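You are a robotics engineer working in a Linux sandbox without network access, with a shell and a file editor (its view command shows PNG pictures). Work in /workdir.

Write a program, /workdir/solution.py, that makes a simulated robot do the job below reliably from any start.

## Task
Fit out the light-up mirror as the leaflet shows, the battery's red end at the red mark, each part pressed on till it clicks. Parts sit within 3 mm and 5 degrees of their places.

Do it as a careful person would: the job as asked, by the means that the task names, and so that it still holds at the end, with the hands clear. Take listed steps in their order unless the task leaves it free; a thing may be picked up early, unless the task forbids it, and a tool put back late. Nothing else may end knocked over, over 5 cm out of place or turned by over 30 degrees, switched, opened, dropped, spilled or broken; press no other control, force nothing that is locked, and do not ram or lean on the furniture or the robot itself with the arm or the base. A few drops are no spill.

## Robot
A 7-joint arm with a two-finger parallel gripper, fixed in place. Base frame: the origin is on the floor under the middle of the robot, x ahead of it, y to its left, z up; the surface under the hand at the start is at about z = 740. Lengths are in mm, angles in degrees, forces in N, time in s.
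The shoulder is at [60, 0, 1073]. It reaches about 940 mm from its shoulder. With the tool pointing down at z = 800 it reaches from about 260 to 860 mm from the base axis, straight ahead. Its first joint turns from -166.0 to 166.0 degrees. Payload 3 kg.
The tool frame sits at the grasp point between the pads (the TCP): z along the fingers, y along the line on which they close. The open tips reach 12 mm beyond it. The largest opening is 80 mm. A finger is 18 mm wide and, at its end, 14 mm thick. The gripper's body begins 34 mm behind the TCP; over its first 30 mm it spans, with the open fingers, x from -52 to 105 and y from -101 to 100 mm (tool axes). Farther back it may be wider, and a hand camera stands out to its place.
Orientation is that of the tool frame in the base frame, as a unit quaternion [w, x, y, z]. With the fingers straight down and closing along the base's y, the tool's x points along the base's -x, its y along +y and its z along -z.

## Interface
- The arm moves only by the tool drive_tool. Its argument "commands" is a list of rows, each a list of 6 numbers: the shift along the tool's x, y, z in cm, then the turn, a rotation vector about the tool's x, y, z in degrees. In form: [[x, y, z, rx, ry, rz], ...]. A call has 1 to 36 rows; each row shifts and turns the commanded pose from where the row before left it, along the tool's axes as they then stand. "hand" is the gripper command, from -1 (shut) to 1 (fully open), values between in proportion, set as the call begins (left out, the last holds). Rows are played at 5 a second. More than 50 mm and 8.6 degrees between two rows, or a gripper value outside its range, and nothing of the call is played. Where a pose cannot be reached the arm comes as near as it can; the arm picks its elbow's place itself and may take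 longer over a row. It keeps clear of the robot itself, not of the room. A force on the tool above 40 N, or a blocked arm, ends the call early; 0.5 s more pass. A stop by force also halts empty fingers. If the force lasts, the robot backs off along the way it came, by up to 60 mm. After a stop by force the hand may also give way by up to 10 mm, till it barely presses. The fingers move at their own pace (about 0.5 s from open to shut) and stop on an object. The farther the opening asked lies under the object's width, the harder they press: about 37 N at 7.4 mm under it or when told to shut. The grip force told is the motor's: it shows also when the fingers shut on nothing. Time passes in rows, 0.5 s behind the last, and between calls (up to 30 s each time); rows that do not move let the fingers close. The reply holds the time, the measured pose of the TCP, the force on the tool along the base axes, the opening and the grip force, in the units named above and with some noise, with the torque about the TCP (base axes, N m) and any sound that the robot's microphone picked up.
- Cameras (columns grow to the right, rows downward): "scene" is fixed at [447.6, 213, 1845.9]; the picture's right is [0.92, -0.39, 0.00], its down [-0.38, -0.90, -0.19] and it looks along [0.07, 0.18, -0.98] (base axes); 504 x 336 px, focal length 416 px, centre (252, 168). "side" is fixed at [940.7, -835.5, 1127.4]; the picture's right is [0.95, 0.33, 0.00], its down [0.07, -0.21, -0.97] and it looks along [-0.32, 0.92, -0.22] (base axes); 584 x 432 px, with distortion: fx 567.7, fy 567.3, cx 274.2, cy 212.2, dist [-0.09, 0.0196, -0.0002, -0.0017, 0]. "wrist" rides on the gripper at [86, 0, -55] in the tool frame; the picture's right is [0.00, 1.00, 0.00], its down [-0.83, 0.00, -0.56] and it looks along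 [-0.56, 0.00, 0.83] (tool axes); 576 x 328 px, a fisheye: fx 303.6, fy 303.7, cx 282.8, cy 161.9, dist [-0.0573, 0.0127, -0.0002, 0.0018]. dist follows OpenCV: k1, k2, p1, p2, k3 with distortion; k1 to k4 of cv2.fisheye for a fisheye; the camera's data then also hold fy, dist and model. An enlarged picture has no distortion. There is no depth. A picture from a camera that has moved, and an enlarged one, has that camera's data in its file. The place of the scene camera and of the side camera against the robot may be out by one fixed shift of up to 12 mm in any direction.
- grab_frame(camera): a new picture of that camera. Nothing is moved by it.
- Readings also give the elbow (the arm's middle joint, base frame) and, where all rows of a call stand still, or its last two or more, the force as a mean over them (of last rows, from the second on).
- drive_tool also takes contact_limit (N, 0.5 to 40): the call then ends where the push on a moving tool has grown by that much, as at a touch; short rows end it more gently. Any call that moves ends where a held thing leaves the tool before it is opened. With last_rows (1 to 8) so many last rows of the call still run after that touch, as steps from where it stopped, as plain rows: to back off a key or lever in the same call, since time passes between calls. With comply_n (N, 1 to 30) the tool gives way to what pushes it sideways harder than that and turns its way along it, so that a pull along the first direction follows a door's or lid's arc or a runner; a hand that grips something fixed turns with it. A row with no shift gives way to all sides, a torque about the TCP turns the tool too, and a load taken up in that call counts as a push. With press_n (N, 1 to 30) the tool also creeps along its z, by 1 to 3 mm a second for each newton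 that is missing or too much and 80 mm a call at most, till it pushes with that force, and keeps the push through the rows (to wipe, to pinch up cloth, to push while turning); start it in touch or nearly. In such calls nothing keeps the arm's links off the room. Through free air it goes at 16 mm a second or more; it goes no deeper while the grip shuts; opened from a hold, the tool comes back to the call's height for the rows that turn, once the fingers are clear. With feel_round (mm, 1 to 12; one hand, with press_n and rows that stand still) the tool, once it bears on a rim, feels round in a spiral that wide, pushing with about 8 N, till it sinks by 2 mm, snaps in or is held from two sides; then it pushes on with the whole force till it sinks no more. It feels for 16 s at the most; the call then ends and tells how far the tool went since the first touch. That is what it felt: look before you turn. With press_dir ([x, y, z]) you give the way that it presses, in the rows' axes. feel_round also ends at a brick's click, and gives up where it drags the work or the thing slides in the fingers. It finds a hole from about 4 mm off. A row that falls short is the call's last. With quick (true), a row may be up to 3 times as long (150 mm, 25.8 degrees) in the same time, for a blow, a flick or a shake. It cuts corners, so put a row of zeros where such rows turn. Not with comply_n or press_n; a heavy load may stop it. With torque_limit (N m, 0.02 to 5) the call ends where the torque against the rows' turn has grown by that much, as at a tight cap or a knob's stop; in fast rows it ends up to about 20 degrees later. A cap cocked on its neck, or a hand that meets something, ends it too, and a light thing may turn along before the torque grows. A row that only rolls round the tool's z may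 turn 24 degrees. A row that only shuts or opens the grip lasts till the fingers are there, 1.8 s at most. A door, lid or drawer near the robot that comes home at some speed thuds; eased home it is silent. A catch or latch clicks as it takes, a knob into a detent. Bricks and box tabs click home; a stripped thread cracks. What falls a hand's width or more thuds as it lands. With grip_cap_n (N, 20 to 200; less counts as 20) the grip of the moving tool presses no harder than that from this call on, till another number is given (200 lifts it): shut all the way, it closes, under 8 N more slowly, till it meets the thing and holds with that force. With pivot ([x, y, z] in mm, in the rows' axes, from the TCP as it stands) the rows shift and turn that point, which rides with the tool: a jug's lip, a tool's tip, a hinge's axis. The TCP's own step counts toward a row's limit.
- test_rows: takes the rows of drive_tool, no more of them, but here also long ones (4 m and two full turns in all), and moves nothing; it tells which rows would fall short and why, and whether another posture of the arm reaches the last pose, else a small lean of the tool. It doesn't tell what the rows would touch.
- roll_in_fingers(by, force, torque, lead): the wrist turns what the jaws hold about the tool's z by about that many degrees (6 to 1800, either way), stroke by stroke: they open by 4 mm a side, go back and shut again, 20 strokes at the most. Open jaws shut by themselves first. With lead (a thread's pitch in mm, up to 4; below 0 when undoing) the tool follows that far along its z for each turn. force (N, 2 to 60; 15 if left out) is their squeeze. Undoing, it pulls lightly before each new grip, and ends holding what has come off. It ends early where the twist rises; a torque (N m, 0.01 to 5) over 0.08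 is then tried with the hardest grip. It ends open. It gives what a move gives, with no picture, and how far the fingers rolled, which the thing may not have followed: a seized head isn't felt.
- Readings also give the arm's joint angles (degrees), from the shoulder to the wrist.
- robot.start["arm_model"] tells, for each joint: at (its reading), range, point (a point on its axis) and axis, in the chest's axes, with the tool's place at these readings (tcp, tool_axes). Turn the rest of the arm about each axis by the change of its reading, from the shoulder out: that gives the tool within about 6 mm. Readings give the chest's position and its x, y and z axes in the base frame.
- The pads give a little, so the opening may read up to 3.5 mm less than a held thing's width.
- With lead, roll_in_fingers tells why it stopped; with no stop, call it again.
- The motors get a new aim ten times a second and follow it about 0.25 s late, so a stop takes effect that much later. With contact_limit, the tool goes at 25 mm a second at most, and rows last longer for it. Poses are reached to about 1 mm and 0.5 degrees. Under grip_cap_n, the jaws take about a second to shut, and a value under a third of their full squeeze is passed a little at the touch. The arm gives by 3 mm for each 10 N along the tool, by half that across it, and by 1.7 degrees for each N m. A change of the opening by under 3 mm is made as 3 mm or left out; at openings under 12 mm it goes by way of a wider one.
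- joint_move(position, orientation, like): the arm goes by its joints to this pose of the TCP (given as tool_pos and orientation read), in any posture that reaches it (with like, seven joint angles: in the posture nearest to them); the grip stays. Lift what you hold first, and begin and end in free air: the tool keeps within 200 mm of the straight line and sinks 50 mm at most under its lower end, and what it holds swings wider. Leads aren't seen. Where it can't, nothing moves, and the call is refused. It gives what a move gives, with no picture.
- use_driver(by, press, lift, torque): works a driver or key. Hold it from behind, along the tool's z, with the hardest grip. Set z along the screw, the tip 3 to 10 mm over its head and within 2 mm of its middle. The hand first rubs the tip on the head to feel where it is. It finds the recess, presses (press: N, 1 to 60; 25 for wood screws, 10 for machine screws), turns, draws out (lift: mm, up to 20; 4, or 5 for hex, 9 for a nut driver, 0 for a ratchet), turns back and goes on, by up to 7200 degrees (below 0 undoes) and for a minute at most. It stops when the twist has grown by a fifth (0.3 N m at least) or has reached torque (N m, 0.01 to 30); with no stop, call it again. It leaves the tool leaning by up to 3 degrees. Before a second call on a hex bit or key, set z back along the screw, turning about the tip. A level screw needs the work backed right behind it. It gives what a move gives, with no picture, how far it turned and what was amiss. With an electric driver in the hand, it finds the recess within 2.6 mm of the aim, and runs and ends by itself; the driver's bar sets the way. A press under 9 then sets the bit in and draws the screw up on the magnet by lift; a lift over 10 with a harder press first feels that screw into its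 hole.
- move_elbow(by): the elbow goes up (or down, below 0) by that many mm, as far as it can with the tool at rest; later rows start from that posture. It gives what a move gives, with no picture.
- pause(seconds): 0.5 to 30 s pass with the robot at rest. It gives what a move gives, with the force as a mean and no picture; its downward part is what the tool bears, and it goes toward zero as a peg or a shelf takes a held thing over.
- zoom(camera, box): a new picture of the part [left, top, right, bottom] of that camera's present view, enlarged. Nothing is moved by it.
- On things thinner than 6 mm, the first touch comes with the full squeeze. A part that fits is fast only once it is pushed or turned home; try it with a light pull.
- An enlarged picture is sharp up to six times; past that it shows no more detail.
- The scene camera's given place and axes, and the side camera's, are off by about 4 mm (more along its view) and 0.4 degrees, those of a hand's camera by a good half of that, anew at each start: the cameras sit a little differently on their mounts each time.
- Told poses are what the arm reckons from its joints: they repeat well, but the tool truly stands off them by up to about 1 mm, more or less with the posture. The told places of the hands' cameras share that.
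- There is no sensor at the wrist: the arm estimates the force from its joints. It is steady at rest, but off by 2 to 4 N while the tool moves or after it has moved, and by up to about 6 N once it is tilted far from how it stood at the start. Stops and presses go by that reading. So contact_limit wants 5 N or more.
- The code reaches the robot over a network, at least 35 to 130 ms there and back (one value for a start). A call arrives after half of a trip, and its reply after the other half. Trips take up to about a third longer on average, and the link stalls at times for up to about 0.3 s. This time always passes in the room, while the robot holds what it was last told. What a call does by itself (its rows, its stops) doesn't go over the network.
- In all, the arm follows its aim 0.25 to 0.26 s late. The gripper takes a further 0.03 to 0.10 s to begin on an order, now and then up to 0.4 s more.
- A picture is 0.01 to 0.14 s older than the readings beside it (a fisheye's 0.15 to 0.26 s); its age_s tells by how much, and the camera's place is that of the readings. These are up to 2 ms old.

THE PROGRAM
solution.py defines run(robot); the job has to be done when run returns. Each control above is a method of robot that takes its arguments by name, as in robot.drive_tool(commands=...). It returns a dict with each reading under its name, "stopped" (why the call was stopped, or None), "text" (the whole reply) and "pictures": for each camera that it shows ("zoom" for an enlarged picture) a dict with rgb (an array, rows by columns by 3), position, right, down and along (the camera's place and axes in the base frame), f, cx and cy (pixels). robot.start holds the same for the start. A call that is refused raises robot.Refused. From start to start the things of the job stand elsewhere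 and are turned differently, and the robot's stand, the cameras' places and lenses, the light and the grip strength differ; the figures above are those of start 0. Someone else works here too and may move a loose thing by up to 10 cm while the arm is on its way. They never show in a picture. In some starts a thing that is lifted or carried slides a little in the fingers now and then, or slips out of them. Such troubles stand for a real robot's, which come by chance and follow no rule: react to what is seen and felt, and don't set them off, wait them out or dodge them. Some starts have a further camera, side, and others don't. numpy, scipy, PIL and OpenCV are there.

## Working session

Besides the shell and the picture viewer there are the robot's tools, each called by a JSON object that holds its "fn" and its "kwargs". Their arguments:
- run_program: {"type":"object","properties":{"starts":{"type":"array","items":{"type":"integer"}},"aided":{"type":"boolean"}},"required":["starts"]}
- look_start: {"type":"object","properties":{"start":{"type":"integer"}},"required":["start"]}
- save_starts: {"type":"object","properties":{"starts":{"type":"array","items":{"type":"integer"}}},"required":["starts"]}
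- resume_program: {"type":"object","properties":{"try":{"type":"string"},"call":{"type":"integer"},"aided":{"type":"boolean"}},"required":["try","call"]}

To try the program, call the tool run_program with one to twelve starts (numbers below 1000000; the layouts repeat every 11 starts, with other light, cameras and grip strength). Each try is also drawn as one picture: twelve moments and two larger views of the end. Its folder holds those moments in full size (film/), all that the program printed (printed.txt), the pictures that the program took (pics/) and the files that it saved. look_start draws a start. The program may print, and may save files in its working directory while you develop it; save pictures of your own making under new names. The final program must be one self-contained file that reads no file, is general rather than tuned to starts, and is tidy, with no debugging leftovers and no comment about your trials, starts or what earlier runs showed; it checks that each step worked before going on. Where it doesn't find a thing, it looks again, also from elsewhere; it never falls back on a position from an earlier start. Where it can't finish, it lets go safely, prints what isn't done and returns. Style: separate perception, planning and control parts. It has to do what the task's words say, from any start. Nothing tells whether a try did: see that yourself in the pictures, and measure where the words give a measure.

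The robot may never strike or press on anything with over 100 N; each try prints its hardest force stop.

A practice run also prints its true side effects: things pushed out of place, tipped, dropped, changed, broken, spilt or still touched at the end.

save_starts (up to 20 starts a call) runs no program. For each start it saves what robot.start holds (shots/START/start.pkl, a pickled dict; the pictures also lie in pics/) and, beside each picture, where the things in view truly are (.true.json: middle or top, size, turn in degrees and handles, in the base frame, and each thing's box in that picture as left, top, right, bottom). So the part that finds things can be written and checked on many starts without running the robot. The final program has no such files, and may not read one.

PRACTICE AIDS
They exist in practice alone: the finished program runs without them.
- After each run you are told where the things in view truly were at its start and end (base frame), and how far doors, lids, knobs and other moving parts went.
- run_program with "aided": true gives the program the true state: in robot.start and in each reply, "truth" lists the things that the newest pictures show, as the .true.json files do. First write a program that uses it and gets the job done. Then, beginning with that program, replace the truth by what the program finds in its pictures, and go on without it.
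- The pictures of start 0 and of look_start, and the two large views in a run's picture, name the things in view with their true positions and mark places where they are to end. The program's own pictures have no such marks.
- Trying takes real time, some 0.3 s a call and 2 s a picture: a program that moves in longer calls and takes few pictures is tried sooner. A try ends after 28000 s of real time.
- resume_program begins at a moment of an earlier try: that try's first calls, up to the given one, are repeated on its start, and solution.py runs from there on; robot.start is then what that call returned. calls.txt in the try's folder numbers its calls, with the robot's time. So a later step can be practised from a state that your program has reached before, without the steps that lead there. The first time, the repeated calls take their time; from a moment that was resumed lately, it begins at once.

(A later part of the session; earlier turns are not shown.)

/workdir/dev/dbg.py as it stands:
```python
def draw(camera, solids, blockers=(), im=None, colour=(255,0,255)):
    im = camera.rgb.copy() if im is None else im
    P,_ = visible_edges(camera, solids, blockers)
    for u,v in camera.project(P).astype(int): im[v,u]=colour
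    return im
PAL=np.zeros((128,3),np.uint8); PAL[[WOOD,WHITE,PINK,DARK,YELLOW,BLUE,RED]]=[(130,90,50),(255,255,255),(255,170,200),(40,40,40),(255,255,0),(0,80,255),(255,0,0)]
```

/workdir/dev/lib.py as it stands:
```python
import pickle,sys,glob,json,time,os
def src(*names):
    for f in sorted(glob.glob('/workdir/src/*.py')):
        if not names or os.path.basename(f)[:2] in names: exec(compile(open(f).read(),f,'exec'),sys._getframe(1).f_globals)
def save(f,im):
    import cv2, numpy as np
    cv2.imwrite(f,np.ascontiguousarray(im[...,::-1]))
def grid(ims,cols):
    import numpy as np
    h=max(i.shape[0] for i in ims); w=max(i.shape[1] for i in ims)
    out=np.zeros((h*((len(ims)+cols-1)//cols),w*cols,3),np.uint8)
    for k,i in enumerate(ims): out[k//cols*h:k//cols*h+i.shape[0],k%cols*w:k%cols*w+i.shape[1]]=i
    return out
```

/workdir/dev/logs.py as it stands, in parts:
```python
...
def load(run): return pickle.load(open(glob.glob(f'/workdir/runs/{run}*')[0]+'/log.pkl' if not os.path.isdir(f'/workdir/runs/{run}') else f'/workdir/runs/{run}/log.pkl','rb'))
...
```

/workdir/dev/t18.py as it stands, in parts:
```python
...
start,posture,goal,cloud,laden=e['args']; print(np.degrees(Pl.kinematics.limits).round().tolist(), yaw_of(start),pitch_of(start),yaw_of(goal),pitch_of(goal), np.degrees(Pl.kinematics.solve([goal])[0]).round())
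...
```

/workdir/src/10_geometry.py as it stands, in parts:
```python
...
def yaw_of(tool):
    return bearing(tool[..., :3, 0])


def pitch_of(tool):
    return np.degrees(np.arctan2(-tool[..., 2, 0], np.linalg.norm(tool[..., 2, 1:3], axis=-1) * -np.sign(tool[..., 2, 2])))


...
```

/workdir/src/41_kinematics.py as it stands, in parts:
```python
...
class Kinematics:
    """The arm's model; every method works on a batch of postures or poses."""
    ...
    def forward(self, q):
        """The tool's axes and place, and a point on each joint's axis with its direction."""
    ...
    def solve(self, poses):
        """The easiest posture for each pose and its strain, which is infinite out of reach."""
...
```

```bash
cd /workdir/dev && cat t13.py ev.sh stats.py; ls ../runs/022_start6; python t13.py 022_start6 022_start7 022_start8 022_start9 022_start10 022_start13 022_start16 022_start22; python stats.py ../runs/022*
```

```text
from logs import *
ims=[]
for run in sys.argv[1:]:
    g=load(run)
    i=[i for i,e in enumerate(g) if e['tag']=='held' and e['kind']=='cover'][0]
    im=cam(g[i-1]).rgb.copy(); cv2.putText(im,run,(5,20),0,.7,(255,0,255),2); ims.append(cv2.resize(im,(400,400),interpolation=cv2.INTER_AREA))
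save('/workdir/m1.png',grid(ims,3 if len(ims)<7 else 4))
#!/bin/bash
# setbacks with the line before
for d in "$@"; do echo "== $d"; grep -E -B${B:-1} '^(lamp|globe|battery|cover|button|knob|Stopped|Traceback|Not)|POKE' $d/printed.txt | grep -v '^--' | cut -c1-${W:-170} | head -${N:-24}; done
import re,sys,collections,numpy as np
D=collections.defaultdict(lambda: collections.defaultdict(list))
for run in sys.argv[1:]:
    kind=None; seat=False; lines=open(run+'/printed.txt').read().splitlines()
    for l in lines:
        m=re.match(r't\d+ pick (\w+).*cost ([\d.]+) -> (.)',l)
        if m: kind=m.group(1); seat=m.group(3)=='('; D[kind]['fit' if seat else 'relay'].append(float(m.group(2))); continue
        m=re.match(r'\s+#\d+ examine (\w+).* q([\d.]+)',l)
        if m: D[m.group(1)]['examine'].append(float(m.group(2))); continue
        m=re.match(r'\s+#\d+ (frame|held) (\[.*?\]) (\[.*?\]) q([\d.]+)',l)
        if m and kind:
            D[kind][m.group(1)].append(float(m.group(4))); v=eval(m.group(2)); r=eval(m.group(3))
            D[kind][m.group(1)+'_x'].append(v[0]); D[kind][m.group(1)+'_z'].append(v[2])
            if m.group(1)=='held': D[kind]['held_ry'].append(r[1])
            continue
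        m=re.match(r"\s+\{'contact_limit': ([\d.]+)\} (\[.*?\]) F (\[.*?\]) gap \S+ (\S*)",l)
        if m and kind:
            v=eval(m.group(2)); lim=float(m.group(1))
            if abs(v[2])<60 and abs(v[0])<20:
                D[kind]['h%s'%(m.group(1) if lim<16 else 'P')].append(v[2])
                if 'snap' in l: D[kind]['snap%s'%(m.group(1) if lim<16 else 'P')].append(v[2])
for k,d in D.items():
    print(k)
    for n,v in sorted(d.items()):
        print('   %-9s n=%-3d'%(n,len(v)), np.round(np.percentile(v,[0,10,50,90,100]),2).tolist(), ('stuck %d'%sum(np.array(v)>4) if n in('h7','h15') else ''))
calls.txt
film
film.png
log.pkl
pics
printed.txt
solution.py
lamp
   examine   n=121 [0.0, 0.83, 0.95, 0.99, 1.0] 
   fit       n=64  [1.3, 1.33, 1.45, 2.07, 3.8] 
   frame     n=76  [0.83, 0.88, 0.92, 0.94, 0.96] 
   frame_x   n=76  [-0.6, -0.3, 0.2, 0.8, 1.1] 
   frame_z   n=76  [-0.9, -0.45, 0.0, 0.3, 0.7] 
   h13.7     n=1   [8.6, 8.6, 8.6, 8.6, 8.6] 
   h14.8     n=1   [8.6, 8.6, 8.6, 8.6, 8.6] 
   h14.9     n=1   [7.7, 7.7, 7.7, 7.7, 7.7] 
   h15.0     n=13  [0.1, 0.96, 7.4, 8.86, 9.2] 
   h7        n=74  [0.8, 1.1, 1.2, 8.3, 9.8] stuck 16
   h8        n=74  [12.8, 13.4, 13.95, 14.5, 15.1] 
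   hP        n=64  [-4.8, -2.9, -1.25, 0.07, 0.4] 
   held      n=74  [0.84, 0.9, 0.94, 0.98, 0.99] 
   held_ry   n=74  [-0.7, 0.0, 0.1, 0.37, 1.1] 
   held_x    n=74  [-0.6, -0.07, 0.2, 0.37, 1.3] 
   held_z    n=74  [-0.9, -0.57, -0.2, 0.27, 0.6] 
   relay     n=56  [2.4, 2.5, 3.7, 5.35, 7.8] 
   snap15.0  n=1   [0.1, 0.1, 0.1, 0.1, 0.1] 
   snapP     n=62  [-4.8, -2.9, -1.2, 0.09, 0.4] 
globe
   examine   n=126 [0.39, 0.74, 0.89, 0.96, 1.0] 
   fit       n=64  [0.3, 1.7, 1.8, 2.07, 4.1] 
   frame     n=66  [0.87, 0.9, 0.93, 0.96, 0.98] 
   frame_x   n=66  [-1.3, -0.4, 0.4, 0.85, 1.3] 
   frame_z   n=66  [-0.5, -0.15, 0.1, 0.5, 0.7] 
   h15.0     n=1   [0.2, 0.2, 0.2, 0.2, 0.2] 
   h7        n=64  [0.7, 1.0, 1.2, 1.6, 8.7] stuck 1
   h8        n=64  [33.1, 33.33, 33.9, 34.37, 34.7] 
   hP        n=64  [-8.5, -6.81, -1.05, 0.0, 0.3] 
   held      n=66  [0.77, 0.88, 0.95, 0.99, 1.0] 
   held_ry   n=66  [-9.4, -1.05, -0.4, -0.1, 0.1] 
   held_x    n=66  [-3.7, -0.25, 0.3, 0.6, 3.4] 
   held_z    n=66  [-1.0, -0.6, -0.1, 0.4, 0.7] 
   relay     n=59  [2.8, 2.9, 3.6, 5.24, 6.0] 
   snapP     n=64  [-8.5, -6.81, -1.05, 0.0, 0.3] 
battery
   examine   n=8   [0.93, 0.93, 0.98, 0.99, 1.0] 
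   fit       n=8   [0.3, 0.44, 0.7, 1.32, 1.6] 
   frame     n=8   [0.93, 0.93, 0.96, 0.98, 0.99] 
   frame_x   n=8   [-0.5, -0.29, 0.4, 0.96, 1.1] 
   frame_z   n=8   [-0.2, -0.13, 0.0, 0.03, 0.1] 
   h13.8     n=1   [4.2, 4.2, 4.2, 4.2, 4.2] 
   h15.0     n=7   [-0.7, -0.58, 0.1, 2.1, 4.2] 
   h7        n=8   [4.0, 4.84, 5.95, 7.33, 8.8] stuck 7
   h8        n=8   [11.6, 12.3, 13.1, 14.03, 14.1] 
   hP        n=8   [-1.0, -0.93, -0.05, 0.23, 0.3] 
   held      n=8   [0.83, 0.88, 0.99, 1.0, 1.0] 
   held_ry   n=8   [-1.1, -0.96, -0.65, 0.58, 1.0] 
   held_x    n=8   [-0.9, -0.69, -0.25, 0.06, 0.2] 
   held_z    n=8   [-0.6, -0.46, -0.25, 0.03, 0.1] 
   snap15.0  n=6   [-0.7, -0.6, 0.05, 0.55, 0.7] 
   snapP     n=2   [-0.2, -0.19, -0.15, -0.11, -0.1] 
cover
   examine   n=8   [0.61, 0.69, 0.87, 0.95, 0.96] 
   fit       n=8   [1.3, 1.44, 1.8, 2.12, 2.4] 
   frame     n=9   [0.88, 0.88, 0.91, 0.95, 0.98] 
   frame_x   n=9   [-1.0, -0.44, -0.1, 1.4, 1.4] 
   frame_z   n=9   [-0.6, -0.6, 0.1, 0.14, 0.3] 
   h15.0     n=1   [1.2, 1.2, 1.2, 1.2, 1.2] 
   h7        n=8   [0.8, 0.94, 1.15, 4.63, 11.7] stuck 1
   h8        n=8   [16.9, 17.46, 17.9, 18.29, 18.5] 
   hP        n=8   [-0.5, -0.43, -0.15, 0.0, 0.0] 
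   held      n=9   [0.64, 0.73, 0.85, 0.94, 0.96] 
   held_ry   n=9   [-0.7, -0.54, -0.3, 0.34, 0.5] 
   held_x    n=9   [-0.8, -0.64, -0.3, 0.1, 0.5] 
   held_z    n=9   [-2.7, -0.86, -0.1, 0.1, 0.1] 
   snapP     n=8   [-0.5, -0.43, -0.15, 0.0, 0.0] 
button
   examine   n=9   [0.81, 0.88, 0.94, 0.98, 1.0] 
   fit       n=9   [1.0, 1.24, 1.7, 2.8, 4.0] 
   frame     n=9   [0.77, 0.79, 0.9, 0.93, 0.93] 
   frame_x   n=9   [-1.0, -0.68, 0.3, 0.7, 0.7] 
   frame_z   n=9   [-0.2, -0.04, 0.0, 0.16, 0.4] 
   h15.0     n=3   [1.8, 1.8, 1.8, 2.04, 2.1] 
   h7        n=8   [2.1, 2.17, 2.55, 8.16, 8.3] stuck 3
   h8        n=8   [13.5, 13.57, 13.65, 14.02, 14.3] 
   hP        n=8   [-1.8, -1.31, -0.45, 0.35, 0.7] 
   held      n=9   [0.88, 0.91, 0.96, 1.0, 1.0] 
   held_ry   n=9   [-28.9, -5.86, 0.0, 0.3, 0.7] 
   held_x    n=9   [-0.4, -0.16, 0.1, 1.44, 4.4] 
   held_z    n=9   [-0.6, -0.12, 0.0, 0.36, 0.6] 
   snapP     n=8   [-1.8, -1.31, -0.45, 0.35, 0.7] 
knob
   examine   n=8   [0.82, 0.83, 0.91, 0.93, 0.94] 
   fit       n=8   [0.3, 0.79, 1.45, 4.5, 4.5] 
   frame     n=10  [0.84, 0.86, 0.92, 0.94, 0.95] 
   frame_x   n=10  [-0.8, -0.62, 0.15, 0.9, 0.9] 
   frame_z   n=10  [-0.2, -0.2, 0.0, 0.12, 0.3] 
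   h15.0     n=2   [2.2, 2.99, 6.15, 9.31, 10.1] 
   h7        n=9   [1.8, 1.8, 2.4, 10.12, 10.2] stuck 2
   h8        n=9   [15.0, 15.32, 16.0, 16.32, 16.4] 
   hP        n=8   [-1.0, -0.79, 0.05, 0.69, 0.9] 
   held      n=10  [0.92, 0.93, 0.97, 0.98, 1.0] 
   held_ry   n=10  [-1.1, -0.83, -0.3, 2.66, 24.8] 
   held_x    n=10  [-5.3, -1.16, -0.3, 0.2, 0.2] 
   held_z    n=10  [-0.2, -0.11, 0.1, 0.5, 0.5] 
   snapP     n=8   [-1.0, -0.79, 0.05, 0.69, 0.9] 
```

View /workdir/m1.png

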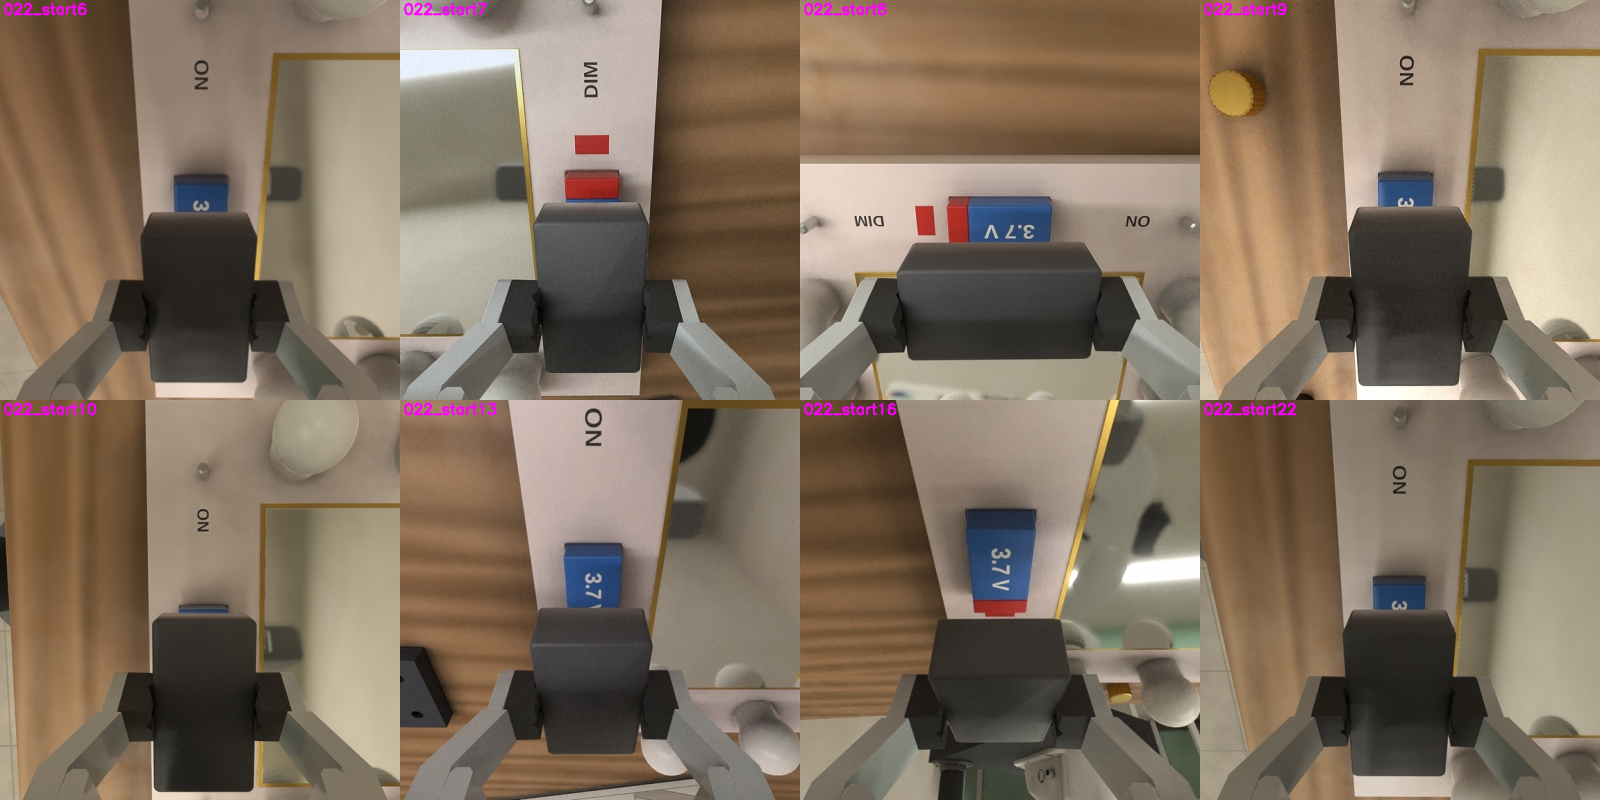

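```bash
cd /workdir/runs && for d in 022*; do echo "== $d"; grep -E "mount|scene " $d/printed.txt; awk '/pick lamp/{k=1} /pick globe/{k=0} k' $d/printed.txt | grep -B5 -A4 -E "'contact_limit': 7\} \[[-0-9., ]*, (7|8|9|10)\.[0-9]\]" | grep -v examine | cut -c1-130 | head -40; done
```

```text
== 022_start10
  mount [0.77, 0.11, -2.14] [-0.1, -0.05, -0.01] frame [431.4, 361.1, 753.0] -45.0 misfit 0.23
  scene [9.7, -6.3, -5.7] [0.0, 0.0, -0.2]
== 022_start13
  mount [-0.29, 1.77, -1.87] [-0.13, -0.22, -0.02] frame [409.1, 446.9, 753.0] 46.39 misfit 0.27
  scene [6.1, 1.8, -3.9] [0.0, 0.0, 0.2]
t337 pick lamp [99.0, 648.0] pitch -50 gap 29 cost 1.4 -> (-39, 100, 38.0)
   gap 14.6 34.2
  #24 frame [-0.1, -0.1, 0.2] [0.0, 0.0, 0.0] q0.92
  #25 held [0.1, 0.3, -0.2] [-0.0, 0.1, -0.0] q0.92
     {'contact_limit': 8} [0.3, 0.1, 13.6] F [-0.2, -3.4, 1.0] gap 14.6  
     {'contact_limit': 7} [0.3, -0.1, 7.5] F [1.2, -2.2, 2.3] gap 14.6  stop
     {'contact_limit': 15.0} [0.3, 0.0, 0.9] F [2.6, -3.1, 4.6] gap 14.6  stop
     {'contact_limit': 29.4} [0.6, 0.1, -1.5] F [2.4, -2.1, 3.0] gap 14.6 snap stop
t380 pick lamp [573.0, 211.0] pitch -0 gap 29 cost 3.9 -> [97.0, 652.0]
== 022_start16
  mount [-4.53, 0.57, 3.32] [-0.2, -0.13, -0.05] frame [461.6, 397.8, 753.0] -142.49 misfit 0.36
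  scene [-3.1, 9.2, 2.6] [0.0, 0.0, -0.1]
t466 pick lamp [569.0, -8.0] pitch -50 gap 29 cost 1.5 -> (116, 100, 38.0)
   gap 14.8 32.2
  #33 frame [0.4, 0.2, -0.3] [0.0, 0.0, 0.0] q0.91
  #34 held [0.2, 0.2, -0.1] [-0.0, 0.2, -0.0] q0.96
     {'contact_limit': 8} [0.0, -0.1, 13.4] F [-0.3, 0.3, -0.6] gap 14.8  
     {'contact_limit': 7} [0.4, 0.1, 7.9] F [-1.6, -1.2, -0.7] gap 14.8  stop
     {'contact_limit': 15.0} [0.4, -0.2, 0.1] F [-0.3, -1.4, -2.3] gap 14.8 snap stop
     {'contact_limit': 31.0} [0.9, -0.1, -1.9] F [0.8, -2.6, -1.7] gap 14.8  stop
t514 pick lamp [665.0, 17.0] pitch -0 gap 29 cost 2.6 -> [702.0, -3.0]
== 022_start22
  mount [1.18, -0.06, -0.61] [0.04, 0.03, -0.16] frame [490.3, 361.0, 753.0] -45.44 misfit 0.28
  scene [-10.3, -11.1, -5.7] [0.0, 0.0, 0.0]
t150 pick lamp [647.0, 50.0] pitch -50 gap 29 cost 1.6 -> (116, 100, 38.0)
   gap 14.4 42.7
  #13 frame [0.5, 0.2, 0.1] [0.0, 0.0, 0.4] q0.90
  #14 held [0.3, 0.0, -0.4] [0.0, 0.1, 0.0] q0.96
     {'contact_limit': 8} [-0.6, -0.2, 12.8] F [-0.5, 3.1, -0.5] gap 14.4  
     {'contact_limit': 7} [-0.0, 0.4, 7.6] F [-0.3, 1.6, -0.3] gap 14.4  stop
     {'contact_limit': 15.0} [-0.0, 0.4, 7.4] F [-0.8, 1.4, 0.4] gap 14.4  stop
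  #15 frame [-0.0, 0.2, -0.2] [0.0, 0.0, 0.0] q0.92
  #16 held [0.2, -0.1, 0.1] [-0.0, 0.0, -0.0] q0.96
     {'contact_limit': 8} [-0.1, 0.3, 13.9] F [-0.7, 2.5, 0.1] gap 14.4  
== 022_start6
  mount [0.44, -0.17, 1.47] [0.18, -0.05, -0.05] frame [526.1, 303.6, 753.0] -55.11 misfit 0.24
  scene [2.3, -8.1, 4.8] [0.0, 0.0, -0.2]
t438 pick lamp [753.0, -100.0] pitch -50 gap 29 cost 1.4 -> (116, -46, 38.0)
   gap 14.3 41.6
  #29 frame [-0.2, 0.1, 0.1] [0.0, 0.0, 0.1] q0.83
  #30 held [0.3, 0.0, 0.3] [-0.0, 0.1, -0.0] q0.95
     {'contact_limit': 8} [-0.1, 0.5, 14.7] F [-1.3, -0.9, 2.4] gap 14.3  
     {'contact_limit': 7} [0.6, 0.4, 8.6] F [-1.8, 0.4, 4.3] gap 14.3  stop
     {'contact_limit': 13.7} [0.6, 0.3, 8.6] F [-1.5, 0.2, 3.9] gap 14.3  stop
  #31 frame [-0.3, 0.1, -0.1] [0.0, 0.0, 0.1] q0.85
  #32 held [0.2, -0.1, -0.1] [-0.0, 0.2, -0.0] q0.95
     {'contact_limit': 8} [-0.3, 0.0, 13.5] F [0.6, -0.3, 3.4] gap 14.3  
     {'contact_limit': 7} [0.4, -0.1, 8.1] F [-0.4, -0.2, 1.9] gap 14.3  stop
     {'contact_limit': 15.0} [0.4, -0.2, 8.1] F [-0.4, -0.4, 1.6] gap 14.3  stop
  #33 frame [-0.2, 0.2, -0.1] [0.0, 0.0, 0.1] q0.87
  #34 held [0.3, 0.1, -0.2] [0.0, 0.2, 0.0] q0.93
     {'contact_limit': 8} [1.4, -0.0, 13.6] F [-0.1, -1.5, 2.9] gap 14.3  
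     {'contact_limit': 7} [0.8, -0.1, 8.4] F [-0.9, -0.8, 3.2] gap 14.6  stop
     {'contact_limit': 14.8} [1.2, 0.0, 8.6] F [-1.5, 0.2, 3.0] gap 14.6  stop
  #35 frame [-0.2, 0.2, 0.1] [0.0, 0.0, 0.1] q0.86
  #36 held [0.2, 0.1, 0.3] [-0.0, 0.1, -0.0] q0.92
     {'contact_limit': 8} [-1.5, 0.1, 14.1] F [-0.1, -0.6, 3.1] gap 14.6  
     {'contact_limit': 7} [-0.9, 0.3, 8.0] F [-0.8, -0.5, 2.4] gap 14.6  stop
     {'contact_limit': 15.0} [-0.6, 0.2, 1.2] F [-1.3, -1.9, 15.9] gap 14.6  
     {'contact_limit': 18.1} [-0.5, -0.2, 0.4] F [-0.8, -0.4, 2.8] gap 14.6 snap stop
t516 pick lamp [771.0, -36.0] pitch -0 gap 29 cost 2.5 -> [750.0, -53.0]
== 022_start7
  mount [-1.3, 3.14, 1.54] [0.01, -0.14, 0.29] frame [679.9, 29.9, 753.0] 173.29 misfit 0.39
  scene [1.8, 7.6, 1.5] [0.0, 0.0, -0.5]
t69 pick lamp [501.0, -551.0] pitch -50 gap 29 cost 2.0 -> (-116, -46, 38.0)
   gap 14.0 37.9
  #9 frame [0.1, 0.1, -0.9] [0.0, 0.0, -0.1] q0.93
  #10 held [-0.2, -0.1, -0.5] [-0.0, 0.4, -0.0] q0.98
     {'contact_limit': 8} [-0.3, 0.4, 14.2] F [0.3, 0.3, 0.5] gap 14.0  
     {'contact_limit': 7} [1.0, -0.1, 8.3] F [-1.3, 2.3, 0.2] gap 14.0  stop
     {'contact_limit': 15.0} [-0.0, -0.4, 9.2] F [-0.3, 2.0, 3.1] gap 14.4  stop
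  #11 frame [0.2, -0.2, -0.7] [0.0, 0.0, -0.1] q0.92
  #12 held [-0.2, -0.3, -0.3] [0.0, 0.1, 0.0] q0.93
     {'contact_limit': 8} [-0.5, -0.7, 14.7] F [-0.9, 0.4, 2.9] gap 14.0  
     {'contact_limit': 7} [0.2, -0.2, 9.2] F [0.1, 0.6, 1.5] gap 14.0  stop
     {'contact_limit': 15.0} [0.3, -0.3, 9.0] F [-0.7, 0.7, 3.3] gap 14.4  stop
  #13 frame [0.2, 0.2, -0.5] [0.0, 0.0, -0.1] q0.91
  #14 held [-0.0, 0.1, -0.1] [-0.0, -0.1, -0.0] q0.96
     {'contact_limit': 8} [1.1, -0.5, 14.3] F [-0.4, -0.5, 2.1] gap 14.0  
--
t170 pick lamp [500.0, -548.0] pitch -50 gap 29 cost 1.6 -> (116, 27, 38.0)
   gap 14.4 37.9
  #17 frame [0.3, -0.2, 0.1] [0.0, 0.0, -0.1] q0.92
  #18 held [-0.3, -0.5, -0.7] [-0.0, 0.9, -0.0] q0.98
     {'contact_limit': 8} [0.2, -0.2, 14.0] F [-0.9, -2.3, -0.9] gap 14.4  
     {'contact_limit': 7} [1.2, 0.0, 8.3] F [0.1, -1.7, -0.3] gap 14.4  stop
     {'contact_limit': 15.0} [1.0, -0.1, 8.3] F [0.2, -1.6, 0.0] gap 14.4  stop
  #19 frame [0.2, -0.2, 0.2] [0.0, 0.0, -0.0] q0.91
  #20 held [-0.2, -0.4, -0.5] [0.0, 0.6, 0.0] q0.98
     {'contact_limit': 8} [-0.5, 0.3, 13.2] F [-0.1, 0.0, -0.9] gap 14.4  
     {'contact_limit': 7} [1.2, 0.5, 8.6] F [-1.3, -1.6, -0.1] gap 14.4  stop
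     {'contact_limit': 15.0} [1.3, 0.6, 8.2] F [-1.5, -3.5, 0.3] gap 14.4  stop
  #21 frame [0.4, -0.2, 0.1] [0.0, 0.0, -0.1] q0.91
  #22 held [-0.0, -0.4, -0.7] [0.0, 0.6, 0.0] q0.95
     {'contact_limit': 8} [0.7, -0.0, 13.8] F [-1.4, -1.2, -0.5] gap 14.4  
--
t307 pick lamp [500.0, -547.0] pitch -50 gap 29 cost 1.6 -> (116, -46, 38.0)
   gap 14.4 38.1
  #28 frame [-0.2, -0.5, 0.3] [0.0, 0.0, 0.1] q0.94
  #29 held [-0.1, -0.1, -0.2] [-0.0, 0.1, -0.0] q0.96
     {'contact_limit': 8} [-0.4, -0.0, 13.8] F [2.9, -0.8, 0.1] gap 14.4  
     {'contact_limit': 7} [-0.0, -0.6, 8.8] F [1.0, -0.7, 0.1] gap 14.4  stop
     {'contact_limit': 15.0} [0.9, -0.4, 1.3] F [0.7, 0.8, 14.0] gap 14.4  
     {'contact_limit': 20.0} [1.8, -0.1, -4.8] F [3.2, 2.3, 0.8] gap 14.4 snap stop
== 022_start8
  mount [-3.26, -0.25, 3.01] [-0.15, 0.12, -0.06] frame [396.0, 466.4, 753.0] -44.61 misfit 0.33
  scene [-11.1, -1.9, -11.5] [0.0, 0.0, 0.6]
t62 pick lamp [651.0, 53.0] pitch -50 gap 29 cost 1.9 -> (-116, -46, 38.0)
   gap 14.5 36.1
  #9 frame [0.8, 0.8, -0.0] [0.0, 0.0, -0.1] q0.96
  #10 held [0.1, 0.5, -0.4] [0.0, 0.1, 0.0] q0.89
     {'contact_limit': 8} [-0.6, -0.5, 13.6] F [-3.1, 1.1, -1.3] gap 14.5  
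     {'contact_limit': 7} [0.5, 0.5, 8.3] F [-3.1, 0.3, -1.3] gap 14.5  stop
     {'contact_limit': 15.0} [0.7, 0.3, 8.0] F [-3.1, 0.0, -1.6] gap 14.5  stop
  #11 frame [1.1, 0.7, -0.1] [0.0, 0.0, -0.1] q0.96
  #12 held [0.0, 0.3, -0.3] [0.0, 0.3, 0.0] q0.87
     {'contact_limit': 8} [0.2, 0.4, 14.7] F [-2.6, 0.2, -1.0] gap 14.5  
== 022_start9
  mount [-4.36, -3.32, 3.89] [0.07, 0.1, 0.01] frame [589.4, -107.6, 753.0] -91.18 misfit 0.34
  scene [-9.6, 3.6, 9.9] [0.0, 0.0, -0.5]
t368 pick lamp [449.0, -502.0] pitch -50 gap 29 cost 1.4 -> (39, 100, 38.0)
   gap 14.6 31.7
  #25 frame [0.7, -0.3, 0.2] [0.0, 0.0, 0.0] q0.92
  #26 held [0.2, -0.2, -0.1] [-0.0, 0.1, -0.0] q0.95
     {'contact_limit': 8} [-0.5, 0.2, 13.4] F [2.0, 2.0, 2.4] gap 14.6  
     {'contact_limit': 7} [-0.2, 0.1, 7.9] F [2.6, 3.2, 1.4] gap 14.6  stop
     {'contact_limit': 15.0} [0.6, 0.2, 1.3] F [-1.3, 4.6, 13.2] gap 14.6  
     {'contact_limit': 20.8} [1.5, -0.0, -3.4] F [0.2, 1.5, 5.8] gap 14.6 snap stop
t417 pick lamp [450.0, -419.0] pitch -15 gap 29 cost 2.8 -> [450.0, -454.0]
--
t444 pick lamp [452.0, -450.0] pitch -50 gap 29 cost 1.3 -> (116, 27, 38.0)
   gap 14.6 31.7
  #29 frame [1.0, -0.2, 0.4] [0.0, 0.0, -0.1] q0.91
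  #30 held [0.2, 0.0, -0.1] [-0.0, 0.2, -0.0] q0.98
     {'contact_limit': 8} [-0.5, 0.1, 14.6] F [0.6, 1.6, 1.8] gap 14.6  
     {'contact_limit': 7} [0.2, -0.3, 8.0] F [0.1, 2.2, 3.1] gap 14.6  stop
     {'contact_limit': 14.9} [0.2, -0.3, 7.7] F [-0.2, 2.0, 2.6] gap 14.6  stop
  #31 frame [0.8, -0.1, 0.4] [0.0, 0.0, -0.0] q0.91
  #32 held [0.2, 0.1, -0.1] [-0.0, 0.2, -0.0] q0.99
     {'contact_limit': 8} [0.0, 0.1, 13.8] F [1.9, 3.1, 2.7] gap 14.6  
```

```bash
cd /workdir/runs && for d in 022_start13 022_start16 022_start9; do echo "== $d"; grep -B4 -A6 NOROUTE $d/printed.txt | cut -c1-170; done; cat ../dev/t18.py; cat ../dev/logs.py; python - <<'E'
import pickle,numpy as np
s=pickle.load(open('/workdir/shots/0/start.pkl','rb'))
print(s['arm_model']['range'])
E
```

```text
== 022_start13
     {'contact_limit': 30.7} [1.7, 0.2, -5.3] F [-3.1, -13.0, 27.7] gap 37.4 snap 
  #57 examine globe 0 [421.6, 799.4] moved [0.2, 0.3, 0.0] 1 q0.90
t915 pick globe [422.0, 799.0] pitch -54 gap 55 cost 6.0 -> [298.0, 651.0]
   gap 37.4 33.7
  NOROUTE 58 [79.0, 84.0, -28.0, 44.0, -41.0, 20.0, -91.0] [417.0, 797.0, 761.0] [298.0, 651.0, 852.0]
globe: the arm did not get there
  #59 survey True [0, 3, 1, 1, 1, 1] odd [] [409.1, 446.9, 753.0]
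  #60 examine globe 0 [421.1, 799.5] moved [0.3, 0.2, 0.0] 1 q0.89
t959 pick globe [421.0, 800.0] pitch -54 gap 55 cost 6.0 -> [251.0, 651.0]
   gap 37.6 33.8
  #61 examine globe 1 [249.8, 650.7] moved [-0.1, -0.1, 0.0] 0 q0.92
== 022_start16
     {'contact_limit': 31.0} [0.9, -0.1, -1.9] F [0.8, -2.6, -1.7] gap 14.8  stop
  #35 examine lamp 0 [664.7, 16.9] moved [-0.8, 1.3, 0.0] 3 q0.97
t514 pick lamp [665.0, 17.0] pitch -0 gap 29 cost 2.6 -> [702.0, -3.0]
   gap 14.4 32.0
  NOROUTE 36 [-135.0, -64.0, 128.0, 99.0, 64.0, 53.0, -155.0] [701.0, -3.0, 754.0] [723.0, -41.0, 823.0]
lamp: the arm did not get there
  #37 survey True [2, 8, 1, 1, 1, 1] odd [('knob', 1)] [461.6, 397.8, 753.0]
  #38 examine lamp 0 [814.6, 135.6] moved [-5.6, 0.5, 0.0] 5 q0.93
t564 pick lamp [815.0, 136.0] pitch -0 gap 32 cost 4.7 -> [602.0, 47.0]
   gap 14.8 32.1
  #39 examine lamp 0 [604.9, 52.5] moved [4.5, 2.4, 0.0] 16 q0.93
== 022_start9
     {'contact_limit': 31.0} [-0.2, 0.2, -0.0] F [-1.3, 1.0, 0.9] gap 35.0 snap stop
  #78 examine button 0 [400.4, -287.1] moved [-0.5, 0.8, 0.0] 0 q0.95
t1282 pick button [400.0, -287.0] pitch -0 gap 31 cost 2.4 -> (-105, -100, 26.0)
   gap 16.7 31.9
  NOROUTE 79 [5.0, 32.0, -36.0, 140.0, 56.0, 22.0, 99.0] [401.0, -287.0, 757.0] [491.0, -1.0, 841.0]
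button: the arm did not get there
     {'contact_limit': 7} [400.0, -286.7, 756.9] F [0.3, 1.0, 0.4] gap 16.7  stop
  #80 survey True [0, 0, 0, 0, 1, 1] odd [] [589.4, -107.6, 753.0]
  #81 examine button 0 [400.2, -286.6] moved [-0.3, 0.6, 0.0] 0 q0.94
t1318 pick button [400.0, -287.0] pitch -0 gap 31 cost 2.5 -> (-105, -100, 26.0)
   gap 16.4 32.6
--
  #83 held [-0.0, 0.1, 0.2] [0.0, 0.0, -0.0] q0.96
     {'contact_limit': 8} [-0.3, 0.5, 13.9] F [-1.2, 0.9, 1.2] gap 16.4  
     {'contact_limit': 7} [-0.1, 0.5, 2.1] F [0.2, 0.0, 3.8] gap 16.7  stop
     {'contact_limit': 30.2} [0.2, -0.1, -0.7] F [-1.0, -0.6, 1.6] gap 16.4 snap stop
  NOROUTE 84 [6.0, 9.0, -6.0, 150.0, 3.0, 21.0, -182.0] [492.0, -1.0, 835.0] [397.0, -37.0, 835.0]
knob: the arm did not get there
  #85 survey True [0, 0, 0, 0, 0, 1] odd [] [589.4, -107.6, 753.0]
  #86 examine knob 0 [397.1, -36.1] moved [0.4, 0.6, 0.0] 0 q0.93
t1377 pick knob [397.0, -36.0] pitch -0 gap 37 cost 4.3 -> (105, -100, 26.0)
   gap 22.9 31.8
  #87 frame [-0.6, 0.1, -0.0] [0.0, 0.0, 0.1] q0.90
from logs import *
g=load(sys.argv[1]); e=g[int(sys.argv[2])]; L=layout(e); L.clutter=e['clutter']; Pl=Planner(kinematics(),L)
start,posture,goal,cloud,laden=e['args']; print(np.degrees(Pl.kinematics.limits).round().tolist(), yaw_of(start),pitch_of(start),yaw_of(goal),pitch_of(goal), np.degrees(Pl.kinematics.solve([goal])[0]).round())
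paths,terrain=Pl.paths(start,goal),Terrain(L)
for path in paths: path[:,2,3]=np.maximum(path[:,2,3],Pl.travel_height(path,cloud[::2],terrain).max())
q=np.tile(posture,(len(paths),1)); rows=[]
for step in range(25):
    q,reached=Pl.kinematics.refine(paths[:,step],q,8 if 0<step<20 else 16); risk=Pl.arm_risk(q,terrain)
    rows.append(['x' if not r else 'R' if k==np.inf else '.' for r,k in zip(reached,risk)])
for p,r,qq in zip(paths,np.array(rows).T,q): print(''.join(r),round(p[:,2,3].max()),np.degrees(qq).round())
from lib import *; src('10','20','31','32','33','34','41','42'); exec(open('/workdir/dev/dbg.py').read())
K={k.name:k for k in [*PARTS,FRAME,RACK,LEAFLET]}
def load(run): return pickle.load(open(glob.glob(f'/workdir/runs/{run}*')[0]+'/log.pkl' if not os.path.isdir(f'/workdir/runs/{run}') else f'/workdir/runs/{run}/log.pkl','rb'))
def cam(e):
    T=e['pose']; return Camera(dict(rgb=np.ascontiguousarray(cv2.imdecode(e['jpg'],1)[...,::-1]),right=T[:3,0],down=T[:3,1],along=T[:3,2],position=T[:3,3],f=e['focal'][0],fy=e['focal'][1],cx=e['centre'][0],cy=e['centre'][1]))
def layout(e):
    L=Layout(e.get('table'),Thing(FRAME,e['frame']),fitted=[(K[k],s) for k,s in e['fitted']])
    for k,T in e.get('things',[]):
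        t=Thing(K[k],T)
        if t.kind is RACK: L.rack=t
        elif t.kind is LEAFLET: L.leaflet=t
        elif t.kind is not FRAME: L.loose.append(t)
    return L
def fb(e): return [apply(e['tool'],f) for f in fingers(e['gap'])]
def picture(e,i=''):
    c=cam(e); im=c.rgb.copy(); G=(0,255,0)
    if e['tag']=='survey':
        L=layout(e)
        for k,T in e['things']: draw(c,solids_of(Thing(K[k],T),L.on_frame()),im=im,colour=G)
    elif e['tag']=='frame': draw(c,solids_of(Thing(FRAME,e['found']),layout(e).on_frame()),e['blockers'],im,G)
    elif e['tag']=='marks': draw(c,solids_of(Thing(FRAME,e['frame'])),e['blockers'],im,G)
    elif 'found' in e: draw(c,[(K[e['kind']].shape,e['found'])],fb(e),im,G)
    cv2.putText(im,f"{i} {e['tag']} {e.get('q',0):.2f}",(5,20),0,.7,(255,0,255),2)
    return im
def kinematics():
    return Kinematics(pickle.load(open('/workdir/shots/0/start.pkl','rb')))
if __name__=='__main__':
    g=load(sys.argv[1]); ims=[picture(g[int(i)],i) for i in sys.argv[2:]]
    save('/workdir/m1.png',grid(ims,min(3,len(ims))))
[[-164.0, 164.0], [-99.0, 99.0], [-164.0, 164.0], [6.0, 174.0], [-164.0, 164.0], [-33.0, 179.0], [-209.0, 119.0]]
```

```bash
cd /workdir/dev && python t18.py 022_start13 58; python t18.py 022_start16 36; python t18.py 022_start9 79; python t18.py 022_start9 84; python - <<'E'
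from logs import *
np.set_printoptions(linewidth=200,suppress=True)
for run in ['022_start16']:
    g=load(run)
    for i,e in enumerate(g):
        if 'q_arm' in e and e['tag'] in('examine','held','survey'): print(i,e['tag'],np.degrees(e['q_arm']).round().astype(int).tolist(), e['tool'][:3,3].round(), round(yaw_of(e['tool'])), round(pitch_of(e['tool']))) if 20<i<45 else None
E
```

```text
[[-164.0, 164.0], [-99.0, 99.0], [-164.0, 164.0], [6.0, 174.0], [-164.0, 164.0], [-33.0, 179.0], [-209.0, 119.0]] 31.89297957682963 -54.1721975536419 -169.92469147724026 30.003208355166027 [[ 91.  46. -17.  87. -25.  57.  88.]]
...........xxxxxxxxxxxxxx 856 [  38.   65.   60.   83.  -84.   90. -204.]
......xxxxxxxxxxxxxxxxxxx 856 [  37.   65.   61.   83.  -85.   90. -204.]
......xxxxx.xxxxxxxxxxxxx 856 [ 77.  94.  -7.  11. -33. 132.  55.]
....xxx.................. 856 [ 92.  46. -19.  87. -24.  57.  87.]
...........xxxxxxxxxxxxxx 856 [  38.   65.   60.   83.  -84.   90. -204.]
......xxxxxxxxxxxxxxxxxxx 856 [  37.   65.   61.   83.  -85.   90. -204.]
......xxxxx.xxxxxxxxxxxxx 856 [ 77.  94.  -7.  11. -33. 132.  55.]
....xxx.xxxxxxxxxxxxxxxxx 856 [ 78.  94.  -6.  11. -34. 131.  55.]
[[-164.0, 164.0], [-99.0, 99.0], [-164.0, 164.0], [6.0, 174.0], [-164.0, 164.0], [-33.0, 179.0], [-209.0, 119.0]] -59.74577415216064 0.5116903744724787 120.2543894351883 -50.00000000000001 [[-15.  65.   2.  56.  32.  97.  39.]]
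..................xxxxxxx 823 [-159.  -93.   94.   54.  113.  131.   30.]
........................x 823 [-159.  -93.   94.   54.  113.  130.   30.]
......xxxxxxxxxxxxxxxxxxx 823 [-159.  -94.   59.   85.  159.  162. -204.]
......xxxxxxxxxxxxxxxxxxx 823 [-159.  -51.  159.   82.   47.   84. -204.]
..................xxxxxxx 823 [-159.  -93.   94.   54.  113.  131.   30.]
........................x 823 [-159.  -93.   94.   54.  113.  130.   30.]
......xxxxxxxxxxxxxxxxxxx 823 [-159.  -94.   59.   85.  159.  162. -204.]
......xxxxxxxxxxxxxxxxxxx 823 [-159.  -51.  159.   82.   47.   84. -204.]
[[-164.0, 164.0], [-99.0, 99.0], [-164.0, 164.0], [6.0, 174.0], [-164.0, 164.0], [-33.0, 179.0], [-209.0, 119.0]] -0.11413315596066893 0.22941084945640558 13.816046177159846 0.11436176567366578 [[ -19.    8.   17.  150.   -7.   22. -189.]]
.......................xx 841 [ 88.  60. -80. 144.  77.  61. 114.]
.......................xx 841 [ 88.  60. -80. 144.  77.  61. 114.]
.xxxxxxxxxxxxx..........x 841 [ 88.  58. -80. 144.  76.  59. 114.]
.xxxxxxxxxxxxx..........x 841 [ 88.  58. -80. 144.  76.  59. 114.]
......................xxx 841 [ 88.  59. -80. 144.  77.  61. 114.]
......................xxx 841 [ 88.  59. -80. 144.  77.  61. 114.]
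.xxxxxxxxxxxxx..........x 841 [ 88.  58. -80. 144.  76.  59. 114.]
.xxxxxxxxxxxxx..........x 841 [ 88.  58. -80. 144.  76.  59. 114.]
[[-164.0, 164.0], [-99.0, 99.0], [-164.0, 164.0], [6.0, 174.0], [-164.0, 164.0], [-33.0, 179.0], [-209.0, 119.0]] -0.8023545544845443 -0.11298124943506797 44.99999999999999 -0.0 [[-29.  -2.  24. 167.   3.  15. 114.]]
.............xxxxxxxxxxxx 836 [  31.   -3.  -39.  167.   -6.   15. -204.]
.............xxxxxxxxxxxx 836 [  31.   -3.  -39.  167.   -6.   15. -204.]
.......................xx 836 [-24.  -2.  19. 167.   3.  15. 114.]
.......................xx 836 [-24.  -2.  19. 167.   3.  15. 114.]
.............xxxxxxxxxxxx 836 [  30.   -3.  -38.  167.   -6.   15. -204.]
.............xxxxxxxxxxxx 836 [  30.   -3.  -38.  167.   -6.   15. -204.]
.......................xx 836 [-24.  -2.  19. 167.   3.  15. 114.]
.......................xx 836 [-24.  -2.  19. 167.   3.  15. 114.]
21 examine [-102, -42, 128, 129, -36, 31, -53] [576. 142. 823.] -60 -50
23 held [-144, -60, 164, 62, 42, 92, -145] [619. 386. 836.] -22 40
24 examine [-84, -59, 105, 134, 53, 81, -40] [419. 126. 823.] -162 -30
25 examine [-158, -61, 123, 97, 85, 102, 28] [650. -97. 822.] 89 -50
27 held [-124, -70, 142, 51, 59, 103, -148] [534. 504. 833.] -8 40
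28 examine [-96, -63, 104, 135, 64, 70, -57] [488.  19. 822.] -162 -15
29 examine [-162, -68, 123, 85, 90, 104, 34] [700. -98. 822.] 90 -50
31 held [-130, -72, 142, 48, 57, 106, -152] [577. 447. 833.] -8 40
32 examine [-143, -60, 114, 116, 87, 104, 20] [570. -57. 822.] 91 -50
34 held [-102, -44, 126, 115, 42, 87, -189] [438. 248. 834.] 8 40
35 examine [-117, -67, 110, 110, 73, 65, -9] [663.  17. 820.] 150 0
37 survey [-98, -68, 67, 144, 59, 84, 0] [ 436. -137. 1020.] 115 0
38 examine [-144, -70, 134, 62, 48, 66, -184] [816. 135. 820.] -4 0
39 examine [-149, -62, 124, 93, 72, 107, 15] [624.   9. 822.] 120 -50
41 held [-119, -46, 142, 97, 35, 90, -179] [500. 297. 834.] 7 40
42 examine [-133, -55, 126, 102, 56, 54, -163] [702.  -3. 821.] -49 0
43 examine [-164, -73, 130, 60, 77, 112, 30] [723.   8. 824.] 119 -50
```

```bash
cd /workdir/runs && grep -B6 -A3 -E "passed its limit|force.*40" 022*/printed.txt 021*/printed.txt | cut -c1-260 | head -60; cd ../dev; python - <<'E'
from logs import *
import glob
np.set_printoptions(linewidth=200,suppress=True)
for run in sorted(glob.glob('/workdir/runs/02[12]*')):
    g=load(run.split('/')[-1]); n=run.split('start')[-1]
    Kn=Kinematics(pickle.load(open(f'/workdir/shots/{n}/start.pkl','rb')))
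    es=[e for e in g if 'q_arm' in e]; q=np.array([e['q_arm'] for e in es]); T=np.array([e['tool'] for e in es])
    q0,st=Kn.solve(T); sag=Kn.forward(q0)[2][:,3,2]-Kn.forward(q)[2][:,3,2]
    print(run[-12:], 'j3',np.percentile(np.abs(np.degrees(q[:,2])),[50,90,100]).round(),'sag',np.percentile(sag,[0,50,90,100]).round(), 'j2 min',np.degrees(q[:,1]).min().round())
E
```

```text
022_start13/printed.txt-  #72 frame [0.7, -0.1, -0.0] [0.0, 0.0, 0.0] q0.95
022_start13/printed.txt-  #73 held [-0.2, 0.1, -0.4] [-0.0, -0.5, -0.0] q1.00
022_start13/printed.txt-     {'contact_limit': 8} [0.5, -0.3, 12.7] F [2.1, -1.2, 0.8] gap 27.2  
022_start13/printed.txt-     {'contact_limit': 7} [0.1, 0.2, 8.8] F [0.0, -2.4, 1.2] gap 27.2  stop
022_start13/printed.txt-     {'contact_limit': 15.0} [0.5, 0.3, 4.2] F [1.0, -2.6, 3.1] gap 27.2  stop
022_start13/printed.txt-     {'contact_limit': 30.9} [-0.0, 0.1, -0.1] F [0.2, -2.1, 2.3] gap 27.2 snap stop
022_start13/printed.txt:     {'hand': -0.1} [0.3, -0.3, -0.4] F [2.6, -0.4, 0.8] gap 34.2  stopped in row 1: the force on the tool passed its limit at 40 N (the readings are from after the stop); the commanded pose is now the measured one
022_start13/printed.txt-  #74 examine cover 0 [616.1, 260.7] moved [-0.7, -0.6, 0.0] 1 q0.89
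022_start13/printed.txt-t1207 pick cover [616.0, 261.0] pitch -0 gap 48 cost 1.3 -> (0, -100, 26.0)
022_start13/printed.txt-   gap 34.7 34.2
s/021_start0 j3 [19. 52. 57.] sag [-2.  3. 43. 64.] j2 min -24.0
s/021_start1 j3 [18. 43. 50.] sag [-5.  3. 15. 45.] j2 min -23.0
s/021_start2 j3 [18. 41. 50.] sag [-4.  1. 12. 53.] j2 min -24.0
s/021_start3 j3 [24. 57. 77.] sag [-1.  6. 42. 80.] j2 min -23.0
s/021_start4 j3 [ 9. 39. 54.] sag [-1.  1. 23. 49.] j2 min -29.0
s/021_start5 j3 [20. 50. 57.] sag [-4.  4. 36. 69.] j2 min -24.0
/022_start10 j3 [17. 38. 82.] sag [-4.  2. 18. 43.] j2 min -25.0
/022_start13 j3 [18. 46. 62.] sag [ -2.   2.  32. 102.] j2 min -23.0
/022_start16 j3 [ 59. 140. 164.] sag [ -2.  31. 123. 199.] j2 min -84.0
/022_start22 j3 [17. 44. 50.] sag [-3.  2. 27. 45.] j2 min -22.0
s/022_start6 j3 [40. 65. 67.] sag [ -2.  20.  69. 109.] j2 min -22.0
s/022_start7 j3 [24. 45. 68.] sag [-10.   5.  19. 108.] j2 min -28.0
s/022_start8 j3 [46. 62. 67.] sag [  0.  27.  75. 112.] j2 min -22.0
s/022_start9 j3 [ 19.  36. 142.] sag [-4.  3. 17. 23.] j2 min -26.0
```

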